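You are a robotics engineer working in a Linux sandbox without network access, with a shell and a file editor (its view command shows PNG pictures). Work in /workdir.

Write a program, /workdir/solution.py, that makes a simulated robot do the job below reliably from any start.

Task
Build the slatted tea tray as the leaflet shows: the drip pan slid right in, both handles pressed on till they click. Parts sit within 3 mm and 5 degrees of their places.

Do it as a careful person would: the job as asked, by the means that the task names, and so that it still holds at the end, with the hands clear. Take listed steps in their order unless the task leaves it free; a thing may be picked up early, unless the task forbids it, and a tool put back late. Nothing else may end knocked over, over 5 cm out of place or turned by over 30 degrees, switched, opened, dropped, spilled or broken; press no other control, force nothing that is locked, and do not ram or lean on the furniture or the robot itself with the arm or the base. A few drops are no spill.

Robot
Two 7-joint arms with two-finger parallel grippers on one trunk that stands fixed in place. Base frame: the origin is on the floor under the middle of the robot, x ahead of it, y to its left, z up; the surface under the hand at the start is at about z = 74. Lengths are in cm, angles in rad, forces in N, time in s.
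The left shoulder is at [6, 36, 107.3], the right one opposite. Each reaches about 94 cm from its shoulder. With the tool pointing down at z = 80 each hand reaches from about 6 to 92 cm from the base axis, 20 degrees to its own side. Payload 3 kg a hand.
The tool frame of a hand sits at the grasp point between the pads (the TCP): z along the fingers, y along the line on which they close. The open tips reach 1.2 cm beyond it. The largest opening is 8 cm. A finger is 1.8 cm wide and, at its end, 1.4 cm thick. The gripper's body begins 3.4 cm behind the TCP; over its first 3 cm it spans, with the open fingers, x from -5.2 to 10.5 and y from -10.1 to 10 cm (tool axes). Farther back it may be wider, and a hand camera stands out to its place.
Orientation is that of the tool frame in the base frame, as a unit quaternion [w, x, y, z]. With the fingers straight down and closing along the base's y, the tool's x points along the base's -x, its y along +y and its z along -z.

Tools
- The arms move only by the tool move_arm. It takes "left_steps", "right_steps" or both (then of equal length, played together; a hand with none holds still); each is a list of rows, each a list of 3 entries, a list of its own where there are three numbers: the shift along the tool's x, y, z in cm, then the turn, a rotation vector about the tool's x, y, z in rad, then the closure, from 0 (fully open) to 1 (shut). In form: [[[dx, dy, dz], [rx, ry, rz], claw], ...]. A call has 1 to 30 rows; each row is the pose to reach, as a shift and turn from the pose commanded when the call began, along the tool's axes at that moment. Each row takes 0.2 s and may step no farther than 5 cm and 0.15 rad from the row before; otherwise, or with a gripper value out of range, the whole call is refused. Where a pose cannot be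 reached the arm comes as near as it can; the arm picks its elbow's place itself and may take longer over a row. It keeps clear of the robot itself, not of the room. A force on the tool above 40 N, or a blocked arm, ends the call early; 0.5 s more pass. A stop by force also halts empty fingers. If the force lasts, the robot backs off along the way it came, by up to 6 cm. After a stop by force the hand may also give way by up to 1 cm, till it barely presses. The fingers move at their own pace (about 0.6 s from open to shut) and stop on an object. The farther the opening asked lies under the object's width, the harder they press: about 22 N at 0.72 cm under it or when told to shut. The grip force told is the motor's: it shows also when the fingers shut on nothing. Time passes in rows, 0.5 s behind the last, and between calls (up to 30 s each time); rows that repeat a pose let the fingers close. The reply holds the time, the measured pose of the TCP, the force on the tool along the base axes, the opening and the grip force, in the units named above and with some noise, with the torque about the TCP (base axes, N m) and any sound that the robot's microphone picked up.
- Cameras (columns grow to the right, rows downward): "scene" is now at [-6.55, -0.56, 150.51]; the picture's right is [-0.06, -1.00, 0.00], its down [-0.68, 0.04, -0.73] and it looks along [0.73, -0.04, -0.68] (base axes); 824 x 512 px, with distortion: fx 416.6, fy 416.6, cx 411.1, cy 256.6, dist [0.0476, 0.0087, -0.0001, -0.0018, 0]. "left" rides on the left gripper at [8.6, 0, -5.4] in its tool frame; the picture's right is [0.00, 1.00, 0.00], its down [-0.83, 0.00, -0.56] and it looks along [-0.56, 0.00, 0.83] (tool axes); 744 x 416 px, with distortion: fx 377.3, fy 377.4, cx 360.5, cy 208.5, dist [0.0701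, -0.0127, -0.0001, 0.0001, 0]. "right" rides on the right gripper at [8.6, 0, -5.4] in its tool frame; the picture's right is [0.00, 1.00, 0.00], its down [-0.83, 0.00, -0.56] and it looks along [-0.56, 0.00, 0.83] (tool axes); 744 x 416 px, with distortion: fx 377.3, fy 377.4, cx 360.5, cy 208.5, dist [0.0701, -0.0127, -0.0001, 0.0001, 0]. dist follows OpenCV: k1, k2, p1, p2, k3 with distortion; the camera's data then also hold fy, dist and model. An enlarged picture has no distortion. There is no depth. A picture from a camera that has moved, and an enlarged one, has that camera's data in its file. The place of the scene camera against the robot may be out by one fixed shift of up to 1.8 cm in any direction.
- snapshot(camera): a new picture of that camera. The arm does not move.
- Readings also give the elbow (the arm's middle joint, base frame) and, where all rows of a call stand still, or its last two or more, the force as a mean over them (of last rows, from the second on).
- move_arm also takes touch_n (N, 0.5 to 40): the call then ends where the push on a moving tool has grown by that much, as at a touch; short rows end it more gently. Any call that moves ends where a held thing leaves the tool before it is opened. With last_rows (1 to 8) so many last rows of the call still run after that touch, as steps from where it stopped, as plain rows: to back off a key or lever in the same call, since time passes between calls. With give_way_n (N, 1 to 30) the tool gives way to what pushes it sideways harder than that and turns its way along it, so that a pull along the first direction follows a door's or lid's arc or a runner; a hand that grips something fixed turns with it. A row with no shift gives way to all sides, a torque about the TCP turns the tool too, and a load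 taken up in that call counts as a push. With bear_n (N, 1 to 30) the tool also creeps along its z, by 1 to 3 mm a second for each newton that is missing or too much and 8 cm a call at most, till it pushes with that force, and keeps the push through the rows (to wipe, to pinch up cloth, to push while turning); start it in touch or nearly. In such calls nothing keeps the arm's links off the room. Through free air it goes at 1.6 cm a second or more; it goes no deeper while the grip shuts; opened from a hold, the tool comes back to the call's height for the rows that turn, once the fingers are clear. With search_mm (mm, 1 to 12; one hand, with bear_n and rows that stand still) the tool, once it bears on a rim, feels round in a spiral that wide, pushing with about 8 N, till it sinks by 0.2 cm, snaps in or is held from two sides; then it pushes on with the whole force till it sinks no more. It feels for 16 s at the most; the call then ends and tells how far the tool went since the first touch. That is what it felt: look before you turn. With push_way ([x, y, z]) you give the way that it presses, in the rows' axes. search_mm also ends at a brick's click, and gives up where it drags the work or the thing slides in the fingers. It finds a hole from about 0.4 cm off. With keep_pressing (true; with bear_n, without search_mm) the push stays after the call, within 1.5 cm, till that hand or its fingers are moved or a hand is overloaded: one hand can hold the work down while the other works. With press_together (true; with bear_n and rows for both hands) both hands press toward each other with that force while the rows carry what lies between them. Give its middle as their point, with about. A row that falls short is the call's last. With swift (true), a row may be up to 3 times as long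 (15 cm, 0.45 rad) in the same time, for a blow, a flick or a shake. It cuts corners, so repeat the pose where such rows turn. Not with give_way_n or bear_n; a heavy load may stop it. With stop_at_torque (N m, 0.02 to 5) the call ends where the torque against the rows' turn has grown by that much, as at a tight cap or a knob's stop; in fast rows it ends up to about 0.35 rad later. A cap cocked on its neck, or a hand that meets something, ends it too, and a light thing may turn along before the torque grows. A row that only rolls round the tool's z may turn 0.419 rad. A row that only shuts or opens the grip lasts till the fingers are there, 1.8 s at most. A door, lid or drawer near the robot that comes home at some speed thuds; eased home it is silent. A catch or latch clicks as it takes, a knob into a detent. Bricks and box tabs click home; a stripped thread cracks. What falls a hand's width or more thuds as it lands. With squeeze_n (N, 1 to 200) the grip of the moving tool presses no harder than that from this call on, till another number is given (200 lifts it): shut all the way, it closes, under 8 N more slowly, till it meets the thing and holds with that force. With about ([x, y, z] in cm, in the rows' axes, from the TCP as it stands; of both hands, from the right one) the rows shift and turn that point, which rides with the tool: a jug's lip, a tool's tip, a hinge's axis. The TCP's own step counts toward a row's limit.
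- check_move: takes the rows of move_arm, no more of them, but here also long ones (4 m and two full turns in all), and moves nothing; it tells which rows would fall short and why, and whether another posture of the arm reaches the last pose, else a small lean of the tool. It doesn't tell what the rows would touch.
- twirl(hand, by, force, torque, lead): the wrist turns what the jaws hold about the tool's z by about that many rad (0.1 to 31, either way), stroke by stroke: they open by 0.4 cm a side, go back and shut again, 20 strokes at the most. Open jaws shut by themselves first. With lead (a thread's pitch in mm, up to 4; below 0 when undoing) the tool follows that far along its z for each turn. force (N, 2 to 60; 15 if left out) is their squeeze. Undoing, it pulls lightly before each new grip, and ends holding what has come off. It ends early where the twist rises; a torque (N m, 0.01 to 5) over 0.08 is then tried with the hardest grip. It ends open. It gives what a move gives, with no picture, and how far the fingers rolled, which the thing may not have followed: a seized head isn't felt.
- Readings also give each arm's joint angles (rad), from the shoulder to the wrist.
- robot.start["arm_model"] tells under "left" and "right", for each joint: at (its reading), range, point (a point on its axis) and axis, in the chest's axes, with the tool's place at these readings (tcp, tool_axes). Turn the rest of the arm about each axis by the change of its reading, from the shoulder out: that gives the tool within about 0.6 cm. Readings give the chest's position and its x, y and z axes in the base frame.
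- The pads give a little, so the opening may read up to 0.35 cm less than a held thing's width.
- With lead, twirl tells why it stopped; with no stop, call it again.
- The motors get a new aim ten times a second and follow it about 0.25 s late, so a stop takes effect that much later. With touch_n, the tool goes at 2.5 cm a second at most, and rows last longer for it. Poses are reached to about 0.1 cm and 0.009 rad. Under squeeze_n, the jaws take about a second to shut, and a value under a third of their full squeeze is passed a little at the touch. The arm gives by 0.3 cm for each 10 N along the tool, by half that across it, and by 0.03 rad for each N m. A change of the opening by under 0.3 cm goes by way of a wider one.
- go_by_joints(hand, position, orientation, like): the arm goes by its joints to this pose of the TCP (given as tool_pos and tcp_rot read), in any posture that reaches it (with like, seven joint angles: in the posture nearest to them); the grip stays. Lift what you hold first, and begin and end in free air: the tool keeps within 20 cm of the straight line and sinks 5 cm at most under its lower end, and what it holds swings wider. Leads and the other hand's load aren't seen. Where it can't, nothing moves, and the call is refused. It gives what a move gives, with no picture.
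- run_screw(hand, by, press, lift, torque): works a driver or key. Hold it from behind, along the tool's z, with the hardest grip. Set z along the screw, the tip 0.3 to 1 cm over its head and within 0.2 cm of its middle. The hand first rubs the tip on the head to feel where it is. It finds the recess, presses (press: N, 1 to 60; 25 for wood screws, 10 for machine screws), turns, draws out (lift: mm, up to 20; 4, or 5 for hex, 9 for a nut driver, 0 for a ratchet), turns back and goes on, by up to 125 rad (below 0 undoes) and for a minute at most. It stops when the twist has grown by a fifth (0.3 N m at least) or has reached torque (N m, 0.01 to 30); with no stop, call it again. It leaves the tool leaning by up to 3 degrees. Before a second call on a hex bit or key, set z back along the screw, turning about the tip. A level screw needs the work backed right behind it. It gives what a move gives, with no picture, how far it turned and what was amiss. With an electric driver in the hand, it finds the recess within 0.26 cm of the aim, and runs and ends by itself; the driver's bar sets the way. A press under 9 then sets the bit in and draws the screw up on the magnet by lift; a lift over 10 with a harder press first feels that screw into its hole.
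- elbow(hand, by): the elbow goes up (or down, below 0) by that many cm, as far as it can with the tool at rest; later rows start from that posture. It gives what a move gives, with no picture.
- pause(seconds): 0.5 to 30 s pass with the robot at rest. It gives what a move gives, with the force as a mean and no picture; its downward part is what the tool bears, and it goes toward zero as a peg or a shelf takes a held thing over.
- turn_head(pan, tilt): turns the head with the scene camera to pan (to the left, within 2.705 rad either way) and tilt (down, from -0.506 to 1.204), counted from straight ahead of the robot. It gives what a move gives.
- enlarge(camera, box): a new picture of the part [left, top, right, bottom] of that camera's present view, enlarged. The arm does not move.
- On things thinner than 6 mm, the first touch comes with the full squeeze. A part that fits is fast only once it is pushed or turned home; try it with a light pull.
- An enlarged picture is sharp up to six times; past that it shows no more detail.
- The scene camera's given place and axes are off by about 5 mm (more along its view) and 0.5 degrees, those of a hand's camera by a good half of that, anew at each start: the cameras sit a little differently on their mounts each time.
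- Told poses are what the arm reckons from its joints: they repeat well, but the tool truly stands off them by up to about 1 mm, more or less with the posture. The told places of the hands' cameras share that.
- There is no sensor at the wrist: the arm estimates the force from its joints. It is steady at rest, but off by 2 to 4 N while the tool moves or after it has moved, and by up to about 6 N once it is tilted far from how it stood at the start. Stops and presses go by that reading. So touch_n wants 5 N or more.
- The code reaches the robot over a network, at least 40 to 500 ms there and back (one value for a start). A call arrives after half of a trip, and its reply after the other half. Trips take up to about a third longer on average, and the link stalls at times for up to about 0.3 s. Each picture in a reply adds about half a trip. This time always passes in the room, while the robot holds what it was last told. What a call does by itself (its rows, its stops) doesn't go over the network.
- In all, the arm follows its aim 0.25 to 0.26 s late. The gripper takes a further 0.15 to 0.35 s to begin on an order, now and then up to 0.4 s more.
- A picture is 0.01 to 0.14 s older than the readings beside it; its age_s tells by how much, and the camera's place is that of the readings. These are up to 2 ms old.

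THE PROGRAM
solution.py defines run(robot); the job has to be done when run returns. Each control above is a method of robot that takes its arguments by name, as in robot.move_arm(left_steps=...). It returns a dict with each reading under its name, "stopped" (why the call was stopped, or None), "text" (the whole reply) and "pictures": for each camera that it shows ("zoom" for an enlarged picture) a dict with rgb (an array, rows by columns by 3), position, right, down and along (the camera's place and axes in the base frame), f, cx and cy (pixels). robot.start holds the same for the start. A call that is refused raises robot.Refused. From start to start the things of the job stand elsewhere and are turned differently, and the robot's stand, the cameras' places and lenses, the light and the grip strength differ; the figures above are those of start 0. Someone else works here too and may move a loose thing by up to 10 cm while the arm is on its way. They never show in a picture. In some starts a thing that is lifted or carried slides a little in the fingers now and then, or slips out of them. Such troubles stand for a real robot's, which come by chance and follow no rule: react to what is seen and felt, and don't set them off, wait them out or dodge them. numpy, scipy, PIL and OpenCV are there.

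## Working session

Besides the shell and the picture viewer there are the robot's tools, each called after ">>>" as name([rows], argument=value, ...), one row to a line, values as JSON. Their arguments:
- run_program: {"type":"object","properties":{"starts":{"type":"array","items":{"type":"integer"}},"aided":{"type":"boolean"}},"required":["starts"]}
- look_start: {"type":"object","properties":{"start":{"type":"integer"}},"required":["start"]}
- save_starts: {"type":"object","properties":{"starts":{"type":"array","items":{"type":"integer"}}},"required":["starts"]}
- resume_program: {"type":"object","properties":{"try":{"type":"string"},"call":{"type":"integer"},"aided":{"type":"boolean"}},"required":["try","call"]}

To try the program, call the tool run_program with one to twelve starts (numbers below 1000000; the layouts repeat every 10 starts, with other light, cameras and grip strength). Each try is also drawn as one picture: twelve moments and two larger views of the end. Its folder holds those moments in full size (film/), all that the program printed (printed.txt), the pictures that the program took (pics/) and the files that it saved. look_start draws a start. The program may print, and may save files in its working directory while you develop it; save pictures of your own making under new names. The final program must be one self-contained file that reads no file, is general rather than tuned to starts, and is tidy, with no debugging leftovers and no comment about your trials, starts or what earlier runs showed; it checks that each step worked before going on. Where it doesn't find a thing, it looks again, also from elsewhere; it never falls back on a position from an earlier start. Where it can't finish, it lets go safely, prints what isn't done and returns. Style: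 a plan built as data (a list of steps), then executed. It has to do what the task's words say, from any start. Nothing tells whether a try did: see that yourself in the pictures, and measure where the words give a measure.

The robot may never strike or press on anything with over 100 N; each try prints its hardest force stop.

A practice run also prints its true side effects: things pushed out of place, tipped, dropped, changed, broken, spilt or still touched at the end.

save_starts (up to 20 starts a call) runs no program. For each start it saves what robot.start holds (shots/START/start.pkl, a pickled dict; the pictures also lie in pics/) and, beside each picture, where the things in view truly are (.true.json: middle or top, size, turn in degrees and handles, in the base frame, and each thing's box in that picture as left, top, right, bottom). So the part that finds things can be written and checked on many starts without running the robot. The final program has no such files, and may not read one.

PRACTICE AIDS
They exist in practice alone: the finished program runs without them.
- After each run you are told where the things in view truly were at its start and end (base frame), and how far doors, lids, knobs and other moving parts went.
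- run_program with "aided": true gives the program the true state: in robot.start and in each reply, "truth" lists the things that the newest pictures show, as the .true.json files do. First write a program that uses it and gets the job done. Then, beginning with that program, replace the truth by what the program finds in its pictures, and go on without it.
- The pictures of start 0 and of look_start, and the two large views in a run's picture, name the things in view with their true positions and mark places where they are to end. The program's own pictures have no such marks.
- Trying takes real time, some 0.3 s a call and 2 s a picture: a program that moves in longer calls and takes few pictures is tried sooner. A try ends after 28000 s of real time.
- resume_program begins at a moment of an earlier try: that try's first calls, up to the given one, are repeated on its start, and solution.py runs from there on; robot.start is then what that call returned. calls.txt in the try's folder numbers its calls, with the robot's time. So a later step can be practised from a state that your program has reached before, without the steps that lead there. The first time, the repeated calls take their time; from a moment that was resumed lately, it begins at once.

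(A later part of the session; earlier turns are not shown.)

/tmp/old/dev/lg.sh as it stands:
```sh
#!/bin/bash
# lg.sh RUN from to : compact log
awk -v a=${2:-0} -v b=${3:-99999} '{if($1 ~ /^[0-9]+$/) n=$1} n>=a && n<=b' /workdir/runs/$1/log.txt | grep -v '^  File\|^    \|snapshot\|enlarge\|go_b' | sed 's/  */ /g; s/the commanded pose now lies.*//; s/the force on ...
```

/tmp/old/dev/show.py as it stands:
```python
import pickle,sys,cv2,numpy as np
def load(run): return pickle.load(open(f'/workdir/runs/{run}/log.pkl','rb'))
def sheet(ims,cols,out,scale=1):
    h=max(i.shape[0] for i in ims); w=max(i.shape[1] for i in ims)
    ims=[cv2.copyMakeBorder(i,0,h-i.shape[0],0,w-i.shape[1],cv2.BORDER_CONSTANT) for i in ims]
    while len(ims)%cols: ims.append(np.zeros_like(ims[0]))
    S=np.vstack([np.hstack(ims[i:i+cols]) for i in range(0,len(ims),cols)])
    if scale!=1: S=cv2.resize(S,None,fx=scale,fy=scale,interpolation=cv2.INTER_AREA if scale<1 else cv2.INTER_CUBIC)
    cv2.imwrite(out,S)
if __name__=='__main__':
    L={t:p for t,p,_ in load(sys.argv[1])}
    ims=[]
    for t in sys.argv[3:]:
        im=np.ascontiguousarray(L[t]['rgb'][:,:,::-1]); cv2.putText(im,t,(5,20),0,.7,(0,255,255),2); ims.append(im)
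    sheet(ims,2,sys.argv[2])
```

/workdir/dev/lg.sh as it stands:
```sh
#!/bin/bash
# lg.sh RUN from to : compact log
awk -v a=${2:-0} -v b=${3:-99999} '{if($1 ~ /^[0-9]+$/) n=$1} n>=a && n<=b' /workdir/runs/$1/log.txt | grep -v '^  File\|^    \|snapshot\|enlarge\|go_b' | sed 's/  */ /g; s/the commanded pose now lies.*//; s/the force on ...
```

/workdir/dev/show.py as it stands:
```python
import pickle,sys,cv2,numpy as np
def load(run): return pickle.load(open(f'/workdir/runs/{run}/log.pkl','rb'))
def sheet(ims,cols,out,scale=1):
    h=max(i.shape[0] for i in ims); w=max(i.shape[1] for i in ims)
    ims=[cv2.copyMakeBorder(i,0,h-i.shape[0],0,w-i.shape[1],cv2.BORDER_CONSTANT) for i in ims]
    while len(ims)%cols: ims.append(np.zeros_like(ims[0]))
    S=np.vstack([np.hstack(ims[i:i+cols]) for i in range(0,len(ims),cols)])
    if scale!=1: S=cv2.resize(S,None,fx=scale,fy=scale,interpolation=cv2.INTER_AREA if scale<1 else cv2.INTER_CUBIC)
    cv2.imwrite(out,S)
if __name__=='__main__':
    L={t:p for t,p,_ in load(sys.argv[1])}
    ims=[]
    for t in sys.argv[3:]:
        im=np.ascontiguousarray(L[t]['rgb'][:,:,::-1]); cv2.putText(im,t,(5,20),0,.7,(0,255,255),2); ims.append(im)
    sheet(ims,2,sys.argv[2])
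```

>>> run_program(starts=[91,92,101,102,103,104,105,106,107,108,109,110])

```text
start 91: the program ran to its end; ended at 708 s after 343 calls; force stops 0; side effects: none; picture: runs/047_start91/film.png
truly, at the start (base frame, cm): tea tray frame middle [80.4, -7.0, 77.1], turned -102.0 degrees; drip pan middle [81.4, -36.2, 75.3], turned -100.0 degrees; notched bearer middle [58.9, -23.8, 74.9], turned 88.0 degrees; notched bearer middle [64.2, -35.6, 74.9], turned 100.0 degrees; dark slat middle [84.1, 7.9, 74.8], turned -96.0 degrees; pale slat middle [64.8, 8.9, 74.8], turned -87.0 degrees; dark slat middle [83.3, 12.7, 74.8], turned -101.0 degrees; pale slat middle [69.0, 20.1, 74.8], turned -93.0 degrees; dark slat middle [92.9, 20.5, 74.8], turned -106.0 degrees; pale slat middle [77.0, 26.2, 74.8], turned 66.0 degrees; tray handle middle [61.3, 2.3, 75.5], turned -70.0 degrees; tray handle middle [63.0, -7.6, 75.5], turned -23.0 degrees; needle case middle [58.0, 45.5, 72.9], turned -85.0 degrees; wax tin middle [66.0, 46.5, 73.0], turned -90.0 degrees; reel middle [75.0, 47.0, 73.2], turned -90.0 degrees
truly, at the end (base frame, cm): tea tray frame middle [77.3, -25.2, 77.1], turned -80.0 degrees; drip pan middle [75.0, -25.5, 75.8], turned -80.0 degrees; notched bearer middle [73.2, -25.9, 77.5], turned 100.0 degrees; notched bearer middle [81.5, -24.5, 77.5], turned 99.0 degrees; dark slat middle [77.0, -23.8, 78.5], turned -80.0 degrees; pale slat middle [76.6, -21.1, 78.5], turned -80.0 degrees; dark slat middle [76.2, -18.3, 78.5], turned -81.0 degrees; pale slat middle [77.5, -26.6, 78.5], turned -80.0 degrees; dark slat middle [78.0, -29.3, 78.5], turned -80.0 degrees; pale slat middle [78.5, -32.1, 78.5], turned -80.0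 degrees; tray handle middle [78.9, -34.9, 80.8], turned -80.0 degrees; tray handle middle [75.7, -15.5, 80.8], turned -81.0 degrees
truly, parts that move: kit box inner wall turns from 90 (shut) to 0 (open) degrees: -0 at the start, -0 to -0 on the way, -0 at the end
343 The tray is built.

start 92: the program ran to its end; ended at 680 s after 361 calls; force stops 0; side effects: none; picture: runs/047_start92/film.png
truly, at the start (base frame, cm): tea tray frame middle [80.8, -9.0, 77.1], turned -111.0 degrees; drip pan middle [81.6, -37.2, 75.3], turned -171.0 degrees; notched bearer middle [60.8, -18.8, 74.9], turned -92.0 degrees; notched bearer middle [64.5, -37.5, 74.9], turned 93.0 degrees; dark slat middle [85.1, 10.1, 74.8], turned -86.0 degrees; pale slat middle [67.0, 8.1, 74.8], turned 78.0 degrees; dark slat middle [83.5, 14.2, 74.8], turned -90.0 degrees; pale slat middle [64.1, 16.2, 74.8], turned -99.0 degrees; dark slat middle [92.4, 23.1, 74.8], turned 158.0 degrees; pale slat middle [65.8, 29.7, 74.8], turned -165.0 degrees; tray handle middle [63.0, -0.3, 75.5], turned 90.0 degrees; tray handle middle [63.4, -4.5, 75.5], turned -78.0 degrees; needle case middle [58.0, 45.5, 72.9], turned -85.0 degrees; wax tin middle [66.0, 46.5, 73.0], turned -90.0 degrees; reel middle [75.0, 47.0, 73.2], turned -90.0 degrees
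truly, at the end (base frame, cm): tea tray frame middle [78.7, -28.4, 77.1], turned -80.0 degrees; drip pan middle [76.4, -28.8, 75.8], turned -80.0 degrees; notched bearer middle [74.6, -29.2, 77.5], turned -80.0 degrees; notched bearer middle [82.9, -27.7, 77.5], turned 100.0 degrees; dark slat middle [78.4, -27.1, 78.5], turned -80.0 degrees; pale slat middle [78.0, -24.3, 78.5], turned 100.0 degrees; dark slat middle [77.5, -21.6, 78.5], turned -80.0 degrees; pale slat middle [78.9, -29.9, 78.5], turned -80.0 degrees; dark slat middle [79.4, -32.6, 78.5], turned 100.0 degrees; pale slat middle [80.0, -35.3, 78.5], turned 100.0 degrees; tray handle middle [80.5, -38.1, 80.8], turned 100.0 degrees; tray handle middle [77.0, -18.7, 80.8], turned -80.0 degrees
truly, parts that move: kit box inner wall turns from 90 (shut) to 0 (open) degrees: -0 at the start, -0 to -0 on the way, -0 at the end
199 pushing the dark slat with the left hand
248 pale slat in notch 2: the part slipped out of the fingers
361 The tray is built.

start 101: the program ran to its end; ended at 591 s after 342 calls; force stops 0; side effects: none; picture: runs/047_start101/film.png
truly, at the start (base frame, cm): tea tray frame middle [80.4, -7.0, 77.1], turned -102.0 degrees; drip pan middle [81.4, -36.2, 75.3], turned -100.0 degrees; notched bearer middle [58.9, -23.8, 74.9], turned 88.0 degrees; notched bearer middle [64.2, -35.6, 74.9], turned 100.0 degrees; dark slat middle [84.1, 7.9, 74.8], turned -96.0 degrees; pale slat middle [64.8, 8.9, 74.8], turned -87.0 degrees; dark slat middle [83.3, 12.7, 74.8], turned -101.0 degrees; pale slat middle [69.0, 20.1, 74.8], turned -93.0 degrees; dark slat middle [92.9, 20.5, 74.8], turned -106.0 degrees; pale slat middle [77.0, 26.2, 74.8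], turned 66.0 degrees; tray handle middle [61.3, 2.3, 75.5], turned -70.0 degrees; tray handle middle [63.0, -7.6, 75.5], turned -23.0 degrees; needle case middle [58.0, 45.5, 72.9], turned -85.0 degrees; wax tin middle [66.0, 46.5, 73.0], turned -90.0 degrees; reel middle [75.0, 47.0, 73.2], turned -90.0 degrees
truly, at the end (base frame, cm): tea tray frame middle [77.2, -25.2, 77.1], turned -80.0 degrees; drip pan middle [74.9, -25.6, 75.8], turned -80.0 degrees; notched bearer middle [73.1, -26.0, 77.5], turned 100.0 degrees; notched bearer middle [81.3, -24.4, 77.5], turned 100.0 degrees; dark slat middle [76.9, -23.8, 78.5], turned -79.0 degrees; pale slat middle [76.3, -21.1, 78.5], turned -79.0 degrees; dark slat middle [75.8, -18.3, 78.5], turned -79.0 degrees; pale slat middle [77.3, -26.6, 78.5], turned -80.0 degrees; dark slat middle [78.0, -29.3, 78.5], turned -79.0 degrees; pale slat middle [78.4, -32.0, 78.5], turned -79.0 degrees; tray handle middle [79.0, -34.9, 80.8], turned -79.0 degrees; tray handle middle [75.4, -15.5, 80.8], turned -79.0 degrees
truly, parts that move: kit box inner wall turns from 90 (shut) to 0 (open) degrees: -0 at the start, -0 to -0 on the way, -0 at the end
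342 The tray is built.

start 102: the program ran to its end; ended at 760 s after 402 calls; force stops 0; side effects: none; picture: runs/047_start102/film.png
truly, at the start (base frame, cm): tea tray frame middle [80.8, -9.0, 77.1], turned -111.0 degrees; drip pan middle [81.6, -37.2, 75.3], turned -171.0 degrees; notched bearer middle [60.8, -18.8, 74.9], turned -92.0 degrees; notched bearer middle [64.5, -37.5, 74.9], turned 93.0 degrees; dark slat middle [85.1, 10.1, 74.8], turned -86.0 degrees; pale slat middle [67.0, 8.1, 74.8], turned 78.0 degrees; dark slat middle [83.5, 14.2, 74.8], turned -90.0 degrees; pale slat middle [64.1, 16.2, 74.8], turned -99.0 degrees; dark slat middle [92.4, 23.1, 74.8], turned 158.0 degrees; pale slat middle [65.8, 29.7, 74.8], turned -165.0 degrees; tray handle middle [63.0, -0.3, 75.5], turned 90.0 degrees; tray handle middle [63.4, -4.5, 75.5], turned -78.0 degrees; needle case middle [58.0, 45.5, 72.9], turned -85.0 degrees; wax tin middle [66.0, 46.5, 73.0], turned -90.0 degrees
truly, at the end (base frame, cm): tea tray frame middle [78.7, -28.5, 77.1], turned -80.0 degrees; drip pan middle [76.4, -28.8, 75.8], turned -80.0 degrees; notched bearer middle [74.6, -29.2, 77.5], turned -80.0 degrees; notched bearer middle [82.9, -27.7, 77.5], turned 100.0 degrees; dark slat middle [78.4, -27.1, 78.5], turned -79.0 degrees; pale slat middle [77.9, -24.4, 78.5], turned 100.0 degrees; dark slat middle [77.4, -21.6, 78.5], turned -80.0 degrees; pale slat middle [78.9, -29.8, 78.5], turned -80.0 degrees; dark slat middle [79.5, -32.6, 78.5], turned 100.0 degrees; pale slat middle [79.9, -35.4, 78.5], turned 100.0 degrees; tray handle middle [80.5, -38.1, 80.8], turned 101.0 degrees; tray handle middle [76.9, -18.8, 80.8],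 turned -79.0 degrees
truly, parts that move: kit box inner wall turns from 90 (shut) to 0 (open) degrees: -0 at the start, -0 to -0 on the way, -0 at the end
70 drip pan: the part slipped out of the fingers
96 drip pan: the part slipped out of the fingers
252 pushing the dark slat with the left hand
402 The tray is built.

start 103: the program ran to its end; ended at 557 s after 322 calls; force stops 0; side effects: none; picture: runs/047_start103/film.png
truly, at the start (base frame, cm): tea tray frame middle [81.0, -14.0, 77.1], turned -81.0 degrees; drip pan middle [82.8, -40.6, 75.3], turned -93.0 degrees; notched bearer middle [60.6, -24.2, 74.9], turned 116.0 degrees; notched bearer middle [68.9, -24.0, 74.9], turned 91.0 degrees; dark slat middle [84.3, 1.1, 74.8], turned -95.0 degrees; pale slat middle [60.2, 1.6, 74.8], turned -47.0 degrees; dark slat middle [82.4, 9.2, 74.8], turned 67.0 degrees; pale slat middle [64.4, 9.9, 74.8], turned -96.0 degrees; dark slat middle [80.3, 20.5, 74.8], turned -153.0 degrees; pale slat middle [63.4, 17.7, 74.8], turned -127.0 degrees; tray handle middle [64.8, -6.4, 75.5], turned -93.0 degrees; tray handle middle [60.5, -12.4, 75.5], turned -83.0 degrees; needle case middle [58.0, 40.5, 72.9], turned -85.0 degrees; wax tin middle [66.0, 41.5, 73.0], turned -90.0 degrees
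truly, at the end (base frame, cm): tea tray frame middle [77.3, -25.4, 77.1], turned -70.0 degrees; drip pan middle [75.1, -26.3, 75.8], turned -70.0 degrees; notched bearer middle [81.3, -23.9, 77.5], turned 110.0 degrees; notched bearer middle [73.4, -26.8, 77.5], turned 110.0 degrees; dark slat middle [78.7, -29.3, 78.5], turned -70.0 degrees; pale slat middle [75.8, -21.4, 78.5], turned -70.0 degrees; dark slat middle [76.8, -24.0, 78.5], turned 110.0 degrees; pale slat middle [77.7, -26.7, 78.5], turned -70.0 degrees; dark slat middle [74.8, -18.8, 78.5], turned 110.0 degrees; pale slat middle [79.7, -32.0, 78.5], turned 110.0 degrees; tray handle middle [80.8, -34.6, 80.8], turned -70.0 degrees; tray handle middle [73.9, -16.2, 80.8], turned -70.0 degrees
truly, parts that move: kit box inner wall turns from 90 (shut) to 0 (open) degrees: -0 at the start, -0 to -0 on the way, -0 at the end
322 The tray is built.

start 104: the program ran to its end; ended at 651 s after 352 calls; force stops 0; side effects: none; picture: runs/047_start104/film.png
truly, at the start (base frame, cm): tea tray frame middle [80.1, -10.1, 77.1], turned 78.0 degrees; drip pan middle [83.4, -39.3, 75.3], turned -88.0 degrees; notched bearer middle [59.4, -34.8, 74.9], turned -77.0 degrees; notched bearer middle [66.4, -19.9, 74.9], turned -85.0 degrees; dark slat middle [82.7, 6.5, 74.8], turned -94.0 degrees; pale slat middle [64.5, 8.0, 74.8], turned -77.0 degrees; dark slat middle [81.7, 12.3, 74.8], turned -79.0 degrees; pale slat middle [67.9, 19.7, 74.8], turned -86.0 degrees; dark slat middle [90.2, 23.9, 74.8], turned 71.0 degrees; pale slat middle [71.4, 25.3, 74.8], turned -105.0 degrees; tray handle middle [62.2, 2.3, 75.5], turned -80.0 degrees; tray handle middle [58.1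, -4.2, 75.5], turned 117.0 degrees; needle case middle [58.0, 45.5, 72.9], turned -85.0 degrees; wax tin middle [66.0, 46.5, 73.0], turned -90.0 degrees; reel middle [75.0, 47.0, 73.2], turned -90.0 degrees; kit box inner wall middle [66.0, 56.9, 72.1], turned to -0.0 degrees (shut 90.0, open 0.0)
truly, at the end (base frame, cm): tea tray frame middle [77.2, -20.8, 77.1], turned -70.0 degrees; drip pan middle [75.0, -21.6, 75.8], turned -70.0 degrees; notched bearer middle [73.3, -22.2, 77.5], turned -70.0 degrees; notched bearer middle [81.2, -19.3, 77.5], turned -70.0 degrees; dark slat middle [76.7, -19.5, 78.5], turned -70.0 degrees; pale slat middle [75.7, -16.9, 78.5], turned -70.0 degrees; dark slat middle [74.7, -14.3, 78.5], turned -70.0 degrees; pale slat middle [77.7, -22.2, 78.5], turned -70.0 degrees; dark slat middle [78.6, -24.7, 78.5], turned 110.0 degrees; pale slat middle [79.6, -27.4, 78.5], turned -70.0 degrees; tray handle middle [80.6, -30.0, 80.8], turned -69.0 degrees; tray handle middle [73.8, -11.6, 80.8], turned 110.0 degrees
truly, parts that move: kit box inner wall turns from 90 (shut) to 0 (open) degrees: -0 at the start, -0 to -0 on the way, -0 at the end
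352 The tray is built.

start 105: the program ran to its end; ended at 823 s after 432 calls; force stops 0; side effects: none; picture: runs/047_start105/film.png
truly, at the start (base frame, cm): tea tray frame middle [80.3, -16.2, 77.1], turned -177.0 degrees; drip pan middle [85.5, -44.2, 75.3], turned -162.0 degrees; notched bearer middle [59.9, -31.3, 74.9], turned -85.0 degrees; notched bearer middle [77.2, -30.2, 74.9], turned 3.0 degrees; dark slat middle [84.6, -1.4, 74.8], turned -62.0 degrees; pale slat middle [70.6, 4.9, 74.8], turned 3.0 degrees; dark slat middle [80.8, 13.6, 74.8], turned -115.0 degrees; pale slat middle [63.9, 10.3, 74.8], turned -159.0 degrees; dark slat middle [93.1, 22.1, 74.8], turned -111.0 degrees; pale slat middle [75.6, 25.9, 74.8], turned -99.0 degrees; tray handle middle [61.5, 1.1, 75.5], turned -88.0 degrees; tray handle middle [60.5, -11.9, 75.5], turned 30.0 degrees; needle case middle [58.0, 45.5, 72.9], turned -85.0 degrees; wax tin middle [66.0, 46.5, 73.0], turned -90.0 degrees
truly, at the end (base frame, cm): tea tray frame middle [75.8, -26.8, 77.1], turned -70.0 degrees; drip pan middle [73.6, -27.6, 75.8], turned -70.0 degrees; notched bearer middle [79.8, -25.2, 77.5], turned -69.0 degrees; notched bearer middle [71.9, -28.2, 77.5], turned 111.0 degrees; dark slat middle [75.3, -25.5, 78.5], turned -69.0 degrees; pale slat middle [74.4, -22.8, 78.5], turned -69.0 degrees; dark slat middle [73.3, -20.2, 78.5], turned -69.0 degrees; pale slat middle [76.3, -28.0, 78.5], turned 111.0 degrees; dark slat middle [77.3, -30.7, 78.5], turned 111.0 degrees; pale slat middle [78.3, -33.3, 78.5], turned -69.0 degrees; tray handle middle [79.3, -36.0, 80.8], turned -70.0 degrees; tray handle middle [72.4, -17.5, 80.8],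 turned 110.0 degrees
truly, parts that move: kit box inner wall turns from 90 (shut) to 0 (open) degrees: -0 at the start, -0 to -0 on the way, -0 at the end
113 back bearer: the drip pan has come out of its place
196 dark slat in notch 1: the right hand did not get there (stopped in row 5 (right hand): the force on the tool changed by as much as was asked; the commanded pose now lies on the row's line, as far along as the tool got)
393 right handle: the part slipped out of the fingers
432 The tray is built.

start 106: the program ran to its end; ended at 586 s after 326 calls; force stops 0; side effects: none; picture: runs/047_start106/film.png
truly, at the start (base frame, cm): tea tray frame middle [79.8, -12.4, 77.1], turned -89.0 degrees; drip pan middle [82.0, -37.0, 75.3], turned -86.0 degrees; notched bearer middle [60.5, -28.3, 74.9], turned 96.0 degrees; notched bearer middle [66.2, -19.0, 74.9], turned -95.0 degrees; dark slat middle [80.9, 10.7, 74.8], turned -61.0 degrees; pale slat middle [63.9, 5.9, 74.8], turned -74.0 degrees; dark slat middle [87.1, 19.9, 74.8], turned 87.0 degrees; pale slat middle [65.3, 11.4, 74.8], turned -98.0 degrees; dark slat middle [81.1, 30.5, 74.8], turned -158.0 degrees; pale slat middle [69.7, 21.0, 74.8], turned 129.0 degrees; tray handle middle [63.4, -1.4, 75.5], turned 52.0 degrees; tray handle middle [58.5, -7.8, 75.5], turned 97.0 degrees
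truly, at the end (base frame, cm): tea tray frame middle [78.6, -34.1, 77.1], turned -109.0 degrees; drip pan middle [76.3, -33.3, 75.8], turned -109.0 degrees; notched bearer middle [82.6, -35.5, 77.5], turned 71.0 degrees; notched bearer middle [74.6, -32.7, 77.5], turned -109.0 degrees; dark slat middle [79.0, -32.7, 78.5], turned -109.0 degrees; pale slat middle [79.9, -30.1, 78.5], turned -109.0 degrees; dark slat middle [77.2, -38.0, 78.5], turned 71.0 degrees; pale slat middle [78.1, -35.5, 78.5], turned -109.0 degrees; dark slat middle [80.9, -27.5, 78.5], turned 71.0 degrees; pale slat middle [76.3, -40.7, 78.5], turned 71.0 degrees; tray handle middle [75.4, -43.4, 80.8], turned -109.0 degrees; tray handle middle [81.7, -24.8, 80.8], turned 71.0 degrees
truly, parts that move: kit box inner wall turns from 90 (shut) to 0 (open) degrees: -0 at the start, -0 to -0 on the way, -0 at the end
326 The tray is built.

start 107: the program ran to its end; ended at 578 s after 333 calls; force stops 0; side effects: none; picture: runs/047_start107/film.png
truly, at the start (base frame, cm): tea tray frame middle [81.7, -19.0, 77.1], turned -93.0 degrees; drip pan middle [82.8, -45.5, 75.3], turned -97.0 degrees; notched bearer middle [60.0, -40.2, 74.9], turned 108.0 degrees; notched bearer middle [66.9, -28.7, 74.9], turned -97.0 degrees; dark slat middle [85.5, -3.4, 74.8], turned -96.0 degrees; pale slat middle [63.0, -0.3, 74.8], turned -102.0 degrees; dark slat middle [85.8, 2.8, 74.8], turned -98.0 degrees; pale slat middle [68.6, 5.6, 74.8], turned -89.0 degrees; dark slat middle [80.3, 13.0, 74.8], turned -20.0 degrees; pale slat middle [70.9, 14.8, 74.8], turned 157.0 degrees; tray handle middle [61.2, -11.6, 75.5], turned -95.0 degrees; tray handle middle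 [68.7, -8.1, 75.5], turned -21.0 degrees; needle case middle [58.0, 35.5, 72.9], turned -85.0 degrees; wax tin middle [66.0, 36.5, 73.0], turned -90.0 degrees; reel middle [75.0, 37.0, 73.2], turned -90.0 degrees
truly, at the end (base frame, cm): tea tray frame middle [77.4, -26.9, 77.1], turned -71.0 degrees; drip pan middle [75.2, -27.7, 75.8], turned -71.0 degrees; notched bearer middle [73.5, -28.2, 77.5], turned 109.0 degrees; notched bearer middle [81.4, -25.4, 77.5], turned -71.0 degrees; dark slat middle [78.8, -30.8, 78.5], turned -70.0 degrees; pale slat middle [76.0, -22.9, 78.5], turned -71.0 degrees; dark slat middle [77.0, -25.5, 78.5], turned 109.0 degrees; pale slat middle [77.8, -28.2, 78.5], turned -71.0 degrees; dark slat middle [75.2, -20.2, 78.5], turned -70.0 degrees; pale slat middle [79.7, -33.5, 78.5], turned 109.0 degrees; tray handle middle [80.7, -36.2, 80.8], turned -70.0 degrees; tray handle middle [74.2, -17.6, 80.8], turned -71.0 degrees
truly, parts that move: kit box inner wall turns from 90 (shut) to 0 (open) degrees: -0 at the start, -0 to -0 on the way, -0 at the end
333 The tray is built.

start 108: the program ran to its end; ended at 585 s after 336 calls; force stops 0; side effects: none; picture: runs/047_start108/film.png
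truly, at the start (base frame, cm): tea tray frame middle [80.2, -14.5, 77.1], turned -92.0 degrees; drip pan middle [80.2, -37.3, 75.3], turned 7.0 degrees; notched bearer middle [58.1, -26.9, 74.9], turned -85.0 degrees; notched bearer middle [62.9, -29.2, 74.9], turned -90.0 degrees; dark slat middle [82.4, -0.3, 74.8], turned -87.0 degrees; pale slat middle [66.2, 7.0, 74.8], turned 85.0 degrees; dark slat middle [86.8, 8.0, 74.8], turned -112.0 degrees; pale slat middle [61.3, 17.2, 74.8], turned -134.0 degrees; dark slat middle [77.3, 18.2, 74.8], turned 43.0 degrees; pale slat middle [69.8, 19.8, 74.8], turned 2.0 degrees; tray handle middle [64.2, -3.0, 75.5], turned 124.0 degrees; tray handle middle [66.1, -15.1, 75.5], turned 60.0 degrees; wax tin middle [66.0, 41.5, 73.0], turned -90.0 degrees; needle case middle [58.0, 40.5, 72.9], turned -85.0 degrees; reel middle [75.0, 42.0, 73.2], turned -90.0 degrees; kit box inner wall middle [66.0, 51.9, 72.1], turned to -0.0 degrees (shut 90.0, open 0.0)
truly, at the end (base frame, cm): tea tray frame middle [77.0, -28.1, 77.1], turned -89.0 degrees; drip pan middle [74.7, -28.1, 75.8], turned -89.0 degrees; notched bearer middle [72.9, -28.2, 77.5], turned -89.0 degrees; notched bearer middle [81.3, -28.1, 77.5], turned -89.0 degrees; dark slat middle [77.0, -21.1, 78.5], turned -90.0 degrees; pale slat middle [77.0, -23.9, 78.5], turned 91.0 degrees; dark slat middle [77.0, -32.3, 78.5], turned -90.0 degrees; pale slat middle [77.0, -29.5, 78.5], turned 91.0 degrees; dark slat middle [77.0, -26.7, 78.5], turned -89.0 degrees; pale slat middle [77.0, -35.1, 78.5], turned -89.0 degrees; tray handle middle [77.1, -38.0, 80.8], turned 90.0 degrees; tray handle middle [76.9, -18.3, 80.8], turned -90.0 degrees
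truly, parts that move: kit box inner wall turns from 90 (shut) to 0 (open) degrees: -0 at the start, -0 to -0 on the way, -0 at the end
336 The tray is built.

start 109: the program ran to its end; ended at 693 s after 351 calls; force stops 0; side effects: none; picture: runs/047_start109/film.png
truly, at the start (base frame, cm): tea tray frame middle [80.4, -10.9, 77.1], turned 99.0 degrees; drip pan middle [82.1, -37.9, 75.3], turned -10.0 degrees; notched bearer middle [58.9, -30.0, 74.9], turned 80.0 degrees; notched bearer middle [65.9, -24.5, 74.9], turned -100.0 degrees; dark slat middle [74.9, 4.6, 74.8], turned -81.0 degrees; pale slat middle [66.5, 9.0, 74.8], turned -91.0 degrees; dark slat middle [82.0, 10.9, 74.8], turned -89.0 degrees; pale slat middle [67.7, 15.9, 74.8], turned -96.0 degrees; dark slat middle [80.0, 22.7, 74.8], turned 163.0 degrees; pale slat middle [67.9, 21.4, 74.8], turned -94.0 degrees; tray handle middle [63.9, 2.2, 75.5], turned -144.0 degrees; tray handle middle [62.8, -6.2, 75.5], turned -57.0 degrees; needle case middle [58.0, 45.5, 72.9], turned -85.0 degrees; wax tin middle [66.0, 46.5, 73.0], turned -90.0 degrees; reel middle [75.0, 47.0, 73.2], turned -90.0 degrees
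truly, at the end (base frame, cm): tea tray frame middle [75.3, -23.5, 77.1], turned -80.0 degrees; drip pan middle [73.0, -24.0, 75.8], turned -80.0 degrees; notched bearer middle [79.5, -22.8, 77.5], turned 100.0 degrees; notched bearer middle [71.2, -24.3, 77.5], turned -80.0 degrees; dark slat middle [74.1, -16.6, 78.5], turned -80.0 degrees; pale slat middle [74.6, -19.4, 78.5], turned -80.0 degrees; dark slat middle [76.0, -27.7, 78.5], turned -80.0 degrees; pale slat middle [75.5, -24.9, 78.5], turned -80.0 degrees; dark slat middle [75.0, -22.2, 78.5], turned -80.0 degrees; pale slat middle [76.5, -30.5, 78.5], turned -81.0 degrees; tray handle middle [77.0, -33.3, 80.8], turned 100.0 degrees; tray handle middle [73.6, -13.8, 80.8], turned -80.0 degrees
truly, parts that move: kit box inner wall turns from 90 (shut) to 0 (open) degrees: -0 at the start, -0 to -0 on the way, -0 at the end
351 The tray is built.

start 110: the program ran to its end; ended at 679 s after 378 calls; force stops 0; side effects: none; picture: runs/047_start110/film.png
truly, at the start (base frame, cm): tea tray frame middle [81.6, -9.5, 77.1], turned -89.0 degrees; drip pan middle [80.8, -42.9, 75.3], turned 93.0 degrees; notched bearer middle [61.2, -31.4, 74.9], turned -93.0 degrees; notched bearer middle [77.8, -28.1, 74.9], turned 168.0 degrees; dark slat middle [82.3, 5.6, 74.8], turned -85.0 degrees; pale slat middle [67.1, 8.2, 74.8], turned 90.0 degrees; dark slat middle [82.8, 14.5, 74.8], turned 97.0 degrees; pale slat middle [69.9, 21.9, 74.8], turned 172.0 degrees; dark slat middle [82.7, 19.4, 74.8], turned 79.0 degrees; pale slat middle [61.2, 24.6, 74.8], turned 37.0 degrees; tray handle middle [58.1, -1.9, 75.5], turned 17.0 degrees; tray handle middle [66.4, -7.7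, 75.5], turned -48.0 degrees; needle case middle [58.0, 45.5, 72.9], turned -85.0 degrees; wax tin middle [66.0, 46.5, 73.0], turned -90.0 degrees; reel middle [75.0, 47.0, 73.2], turned -90.0 degrees
truly, at the end (base frame, cm): tea tray frame middle [77.2, -28.0, 77.1], turned -99.0 degrees; drip pan middle [74.8, -27.6, 75.8], turned -99.0 degrees; notched bearer middle [81.3, -28.6, 77.5], turned -99.0 degrees; notched bearer middle [73.1, -27.4, 77.5], turned -99.0 degrees; dark slat middle [76.5, -32.1, 78.5], turned -98.0 degrees; pale slat middle [77.8, -23.9, 78.5], turned 81.0 degrees; dark slat middle [77.4, -26.6, 78.5], turned 81.0 degrees; pale slat middle [77.0, -29.4, 78.5], turned 81.0 degrees; dark slat middle [78.3, -21.1, 78.5], turned 81.0 degrees; pale slat middle [76.0, -34.9, 78.5], turned -99.0 degrees; tray handle middle [75.7, -37.7, 80.8], turned -98.0 degrees; tray handle middle [78.8, -18.3, 80.8], turned -99.0 degrees
truly, parts that move: kit box inner wall turns from 90 (shut) to 0 (open) degrees: -0 at the start, -0 to -0 on the way, -0 at the end
378 The tray is built.
```

```bash
cd /workdir; dev/lg.sh 047_start105 96 116 150; dev/lg.sh 047_start105 190 203 150; python3 dev/ov.py 047_start105 113,194 0.6 2
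```

```text
96 r move 1 [ 78.38 -22.69 77.22 -0.02 0.23 -9.87] w 4.17 F [1.3, -0.3, -0.1] t 203.1 
97 r move 2 [ 78.39 -22.63 81.25 -0.02 0.23 -9.87] w 4.17 F [0.8, 0.9, -0.6] t 204.3 
98 r move 5 [ 71.22 -28.83 88.39 0.26 -0.2 -15.06] w 7.96 F [1.3, -1.6, 0.6] t 206.0 
 fit 99 frame [ 77.54 -14.45 74.11 0. 0. -9.86] [0.89 0.93 0.92] 314
 fit 99 pan [ 76.15 -22.97 74.55 0. -0.31 -9.9 ] [0.97 0.78 0.42] 193
 fit 99 pan [ 75.87 -24.2 74.67 0. 0.07 -9.84] [ 0.39 -0.1 -0.06] 277
## 99 moving: drip pan [ 0.09 -0.02 -0.06 0. -0.31 -0.04] 0.97
## 99 moving the frame with the right hand
100 r move 7 [78.81 -7.18 86.06 -0.23 -0.02 -9.98] w 3.16 F [0.8, -1.7, 0.2] t 210.6 
 fit 101 frame [ 77.56 -14.48 74.11 0. 0. -9.78] [0.79 0.78 0.99] 467
 sides {'frame': 1.57}
102 r move 2 [78.81 -7.19 81.17 -0.1 -0.12 -9.98] w 3.16 F [0.6, -0.3, 1.1] t 212.2 
103 r move 5 {'touch_n': 10.0} [78.79 -7.24 78.58 -0.1 -0.12 -9.98] w 3.16 F [2.1, -0.7, 0.9] t 213.8 
104 r move 1 [78.79 -7.22 78.59 0.01 -0.11 -9.76] w 1.21 F [1.0, -0.5, 0.9] t 215.3 
105 r move 13 [ 83.13 -23.95 79.45 -0.07 0.09 -69.48] w 1.21 F [1.2, -1.1, -4.5] t 218.7 
106 r move 4 {'touch_n': 10.0} [ 82.98 -23.95 78.59 -0.16 0.03 -70.05] w 1.21 F [1.0, -0.2, -4.0] t 220.2 
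107 r move 1 [ 83.01 -23.95 78.48 -0.07 0.09 -70.05] w 3.2 F [0.2, -1.6, -0.2] t 221.6 
108 r move 13 [ 64.94 -25.01 95.91 0.23 -0.11 -0. ] w 3.2 F [1.8, 0.4, 0.4] t 225.0 
 survey real 424 cpu 27 frame [ 76.05 -26.49 -69.78] bearer[60,-31,95] bearer[56,15,90] pale s[75,26,172] dark s[93,22,160] dark s[81,14,156] pale s[7
112 r move 15 [ 62.6 -35.42 88.46 0.09 0.07 108.55] w 7.96 F [1.5, -0.8, -0.6] t 236.2 
 fit 113 frame [ 76.09 -26.42 74.11 0. 0. -69.8 ] [0.94 0.79 0.79] 317
 fit 113 pan [ 67.88 -29.5 74.53 0. 0.52 -69.78] [0.98 0.68 0.62] 254
 fit 113 pan [ 66.79 -29.94 74.54 0. 0.84 -69.69] [ 0.48 0.01 -0.03] 258
## 113 moving: drip pan [ 0.06 -0.17 -0.08 0. 0.52 0.03] 0.98
## 113 back bearer: the drip pan has come out of its place
114 r move 1 [ 62.59 -35.38 88.49 0.09 0.07 108.39] w 7.96 F [0.6, -1.6, -0.6] t 237.5 
115 r move 5 [ 62.58 -35.32 92.48 0.09 0.07 108.55] w 7.96 F [1.6, -0.9, -0.2] t 239.1 
116 r move 15 [ 64.98 -25.03 95.99 0.11 -0.11 -0.23] w 7.96 F [1.1, -0.8, 0.7] t 243.1 
 survey real 688 cpu 45 frame [ 75.93 -26.78 -69.35] dark s[93,22,160] pale s[75,26,172] pale s[70,5,93] pale s[62,17,90] dark s[85,-1,28] dark s[67,-
193 r move 7 [ 66.73 -5.61 83.96 -0.1 -0.13 -14.36] w 2.65 F [1.3, -1.1, -0.6] t 400.7 
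 fit 194 dark slat [ 67.12 -5.58 74.11 0. 0. 165.23] [0.95 0.94 0.5 ] 329
 sides {'dark slat': 1.9, 90: 1.32}
195 r move 2 [ 67.19 -5.72 79.1 -0.23 -0.03 -14.93] w 2.65 F [1.5, -1.5, 1.1] t 402.5 
196 r move 5 {'touch_n': 10.0} [ 67.2 -5.57 76.84 -0.11 -0.01 -14.93] w 2.65 F [1.3, -0.6, 1.5] t 404.4 stopped in row 5 (right hand): TOUCH; 
## 196 dark slat in notch 1: the right hand did not get there (stopped in row 5 (right hand): TOUCH; 
197 r move 1 [ 67.15 -5.58 76.84 -0.11 -0.01 -14.93] w 3.43 F [0.9, -0.7, 1.0] t 405.5 
198 r move 5 [ 67.07 -5.55 80.79 -0.11 -0.01 -14.93] w 3.43 F [0.0, 0.1, 0.9] t 407.2 
199 r move 8 [ 65.08 -24.97 95.91 0.34 0.34 0.34] w 3.43 F [1.2, -0.2, 0.0] t 410.2 
 survey real 714 cpu 47 frame [ 75.93 -26.79 -69.34] pale s[75,26,172] dark s[93,22,160] pale s[70,5,93] pale s[62,17,90] dark s[85,-1,28] dark s[62,-
## 201 moving the dark slat with the right hand
203 r move 7 [ 64.39 -3.5 83.56 8.99 0.17 -13.92] w 2.65 F [1.2, -0.6, 1.7] t 420.1 
```

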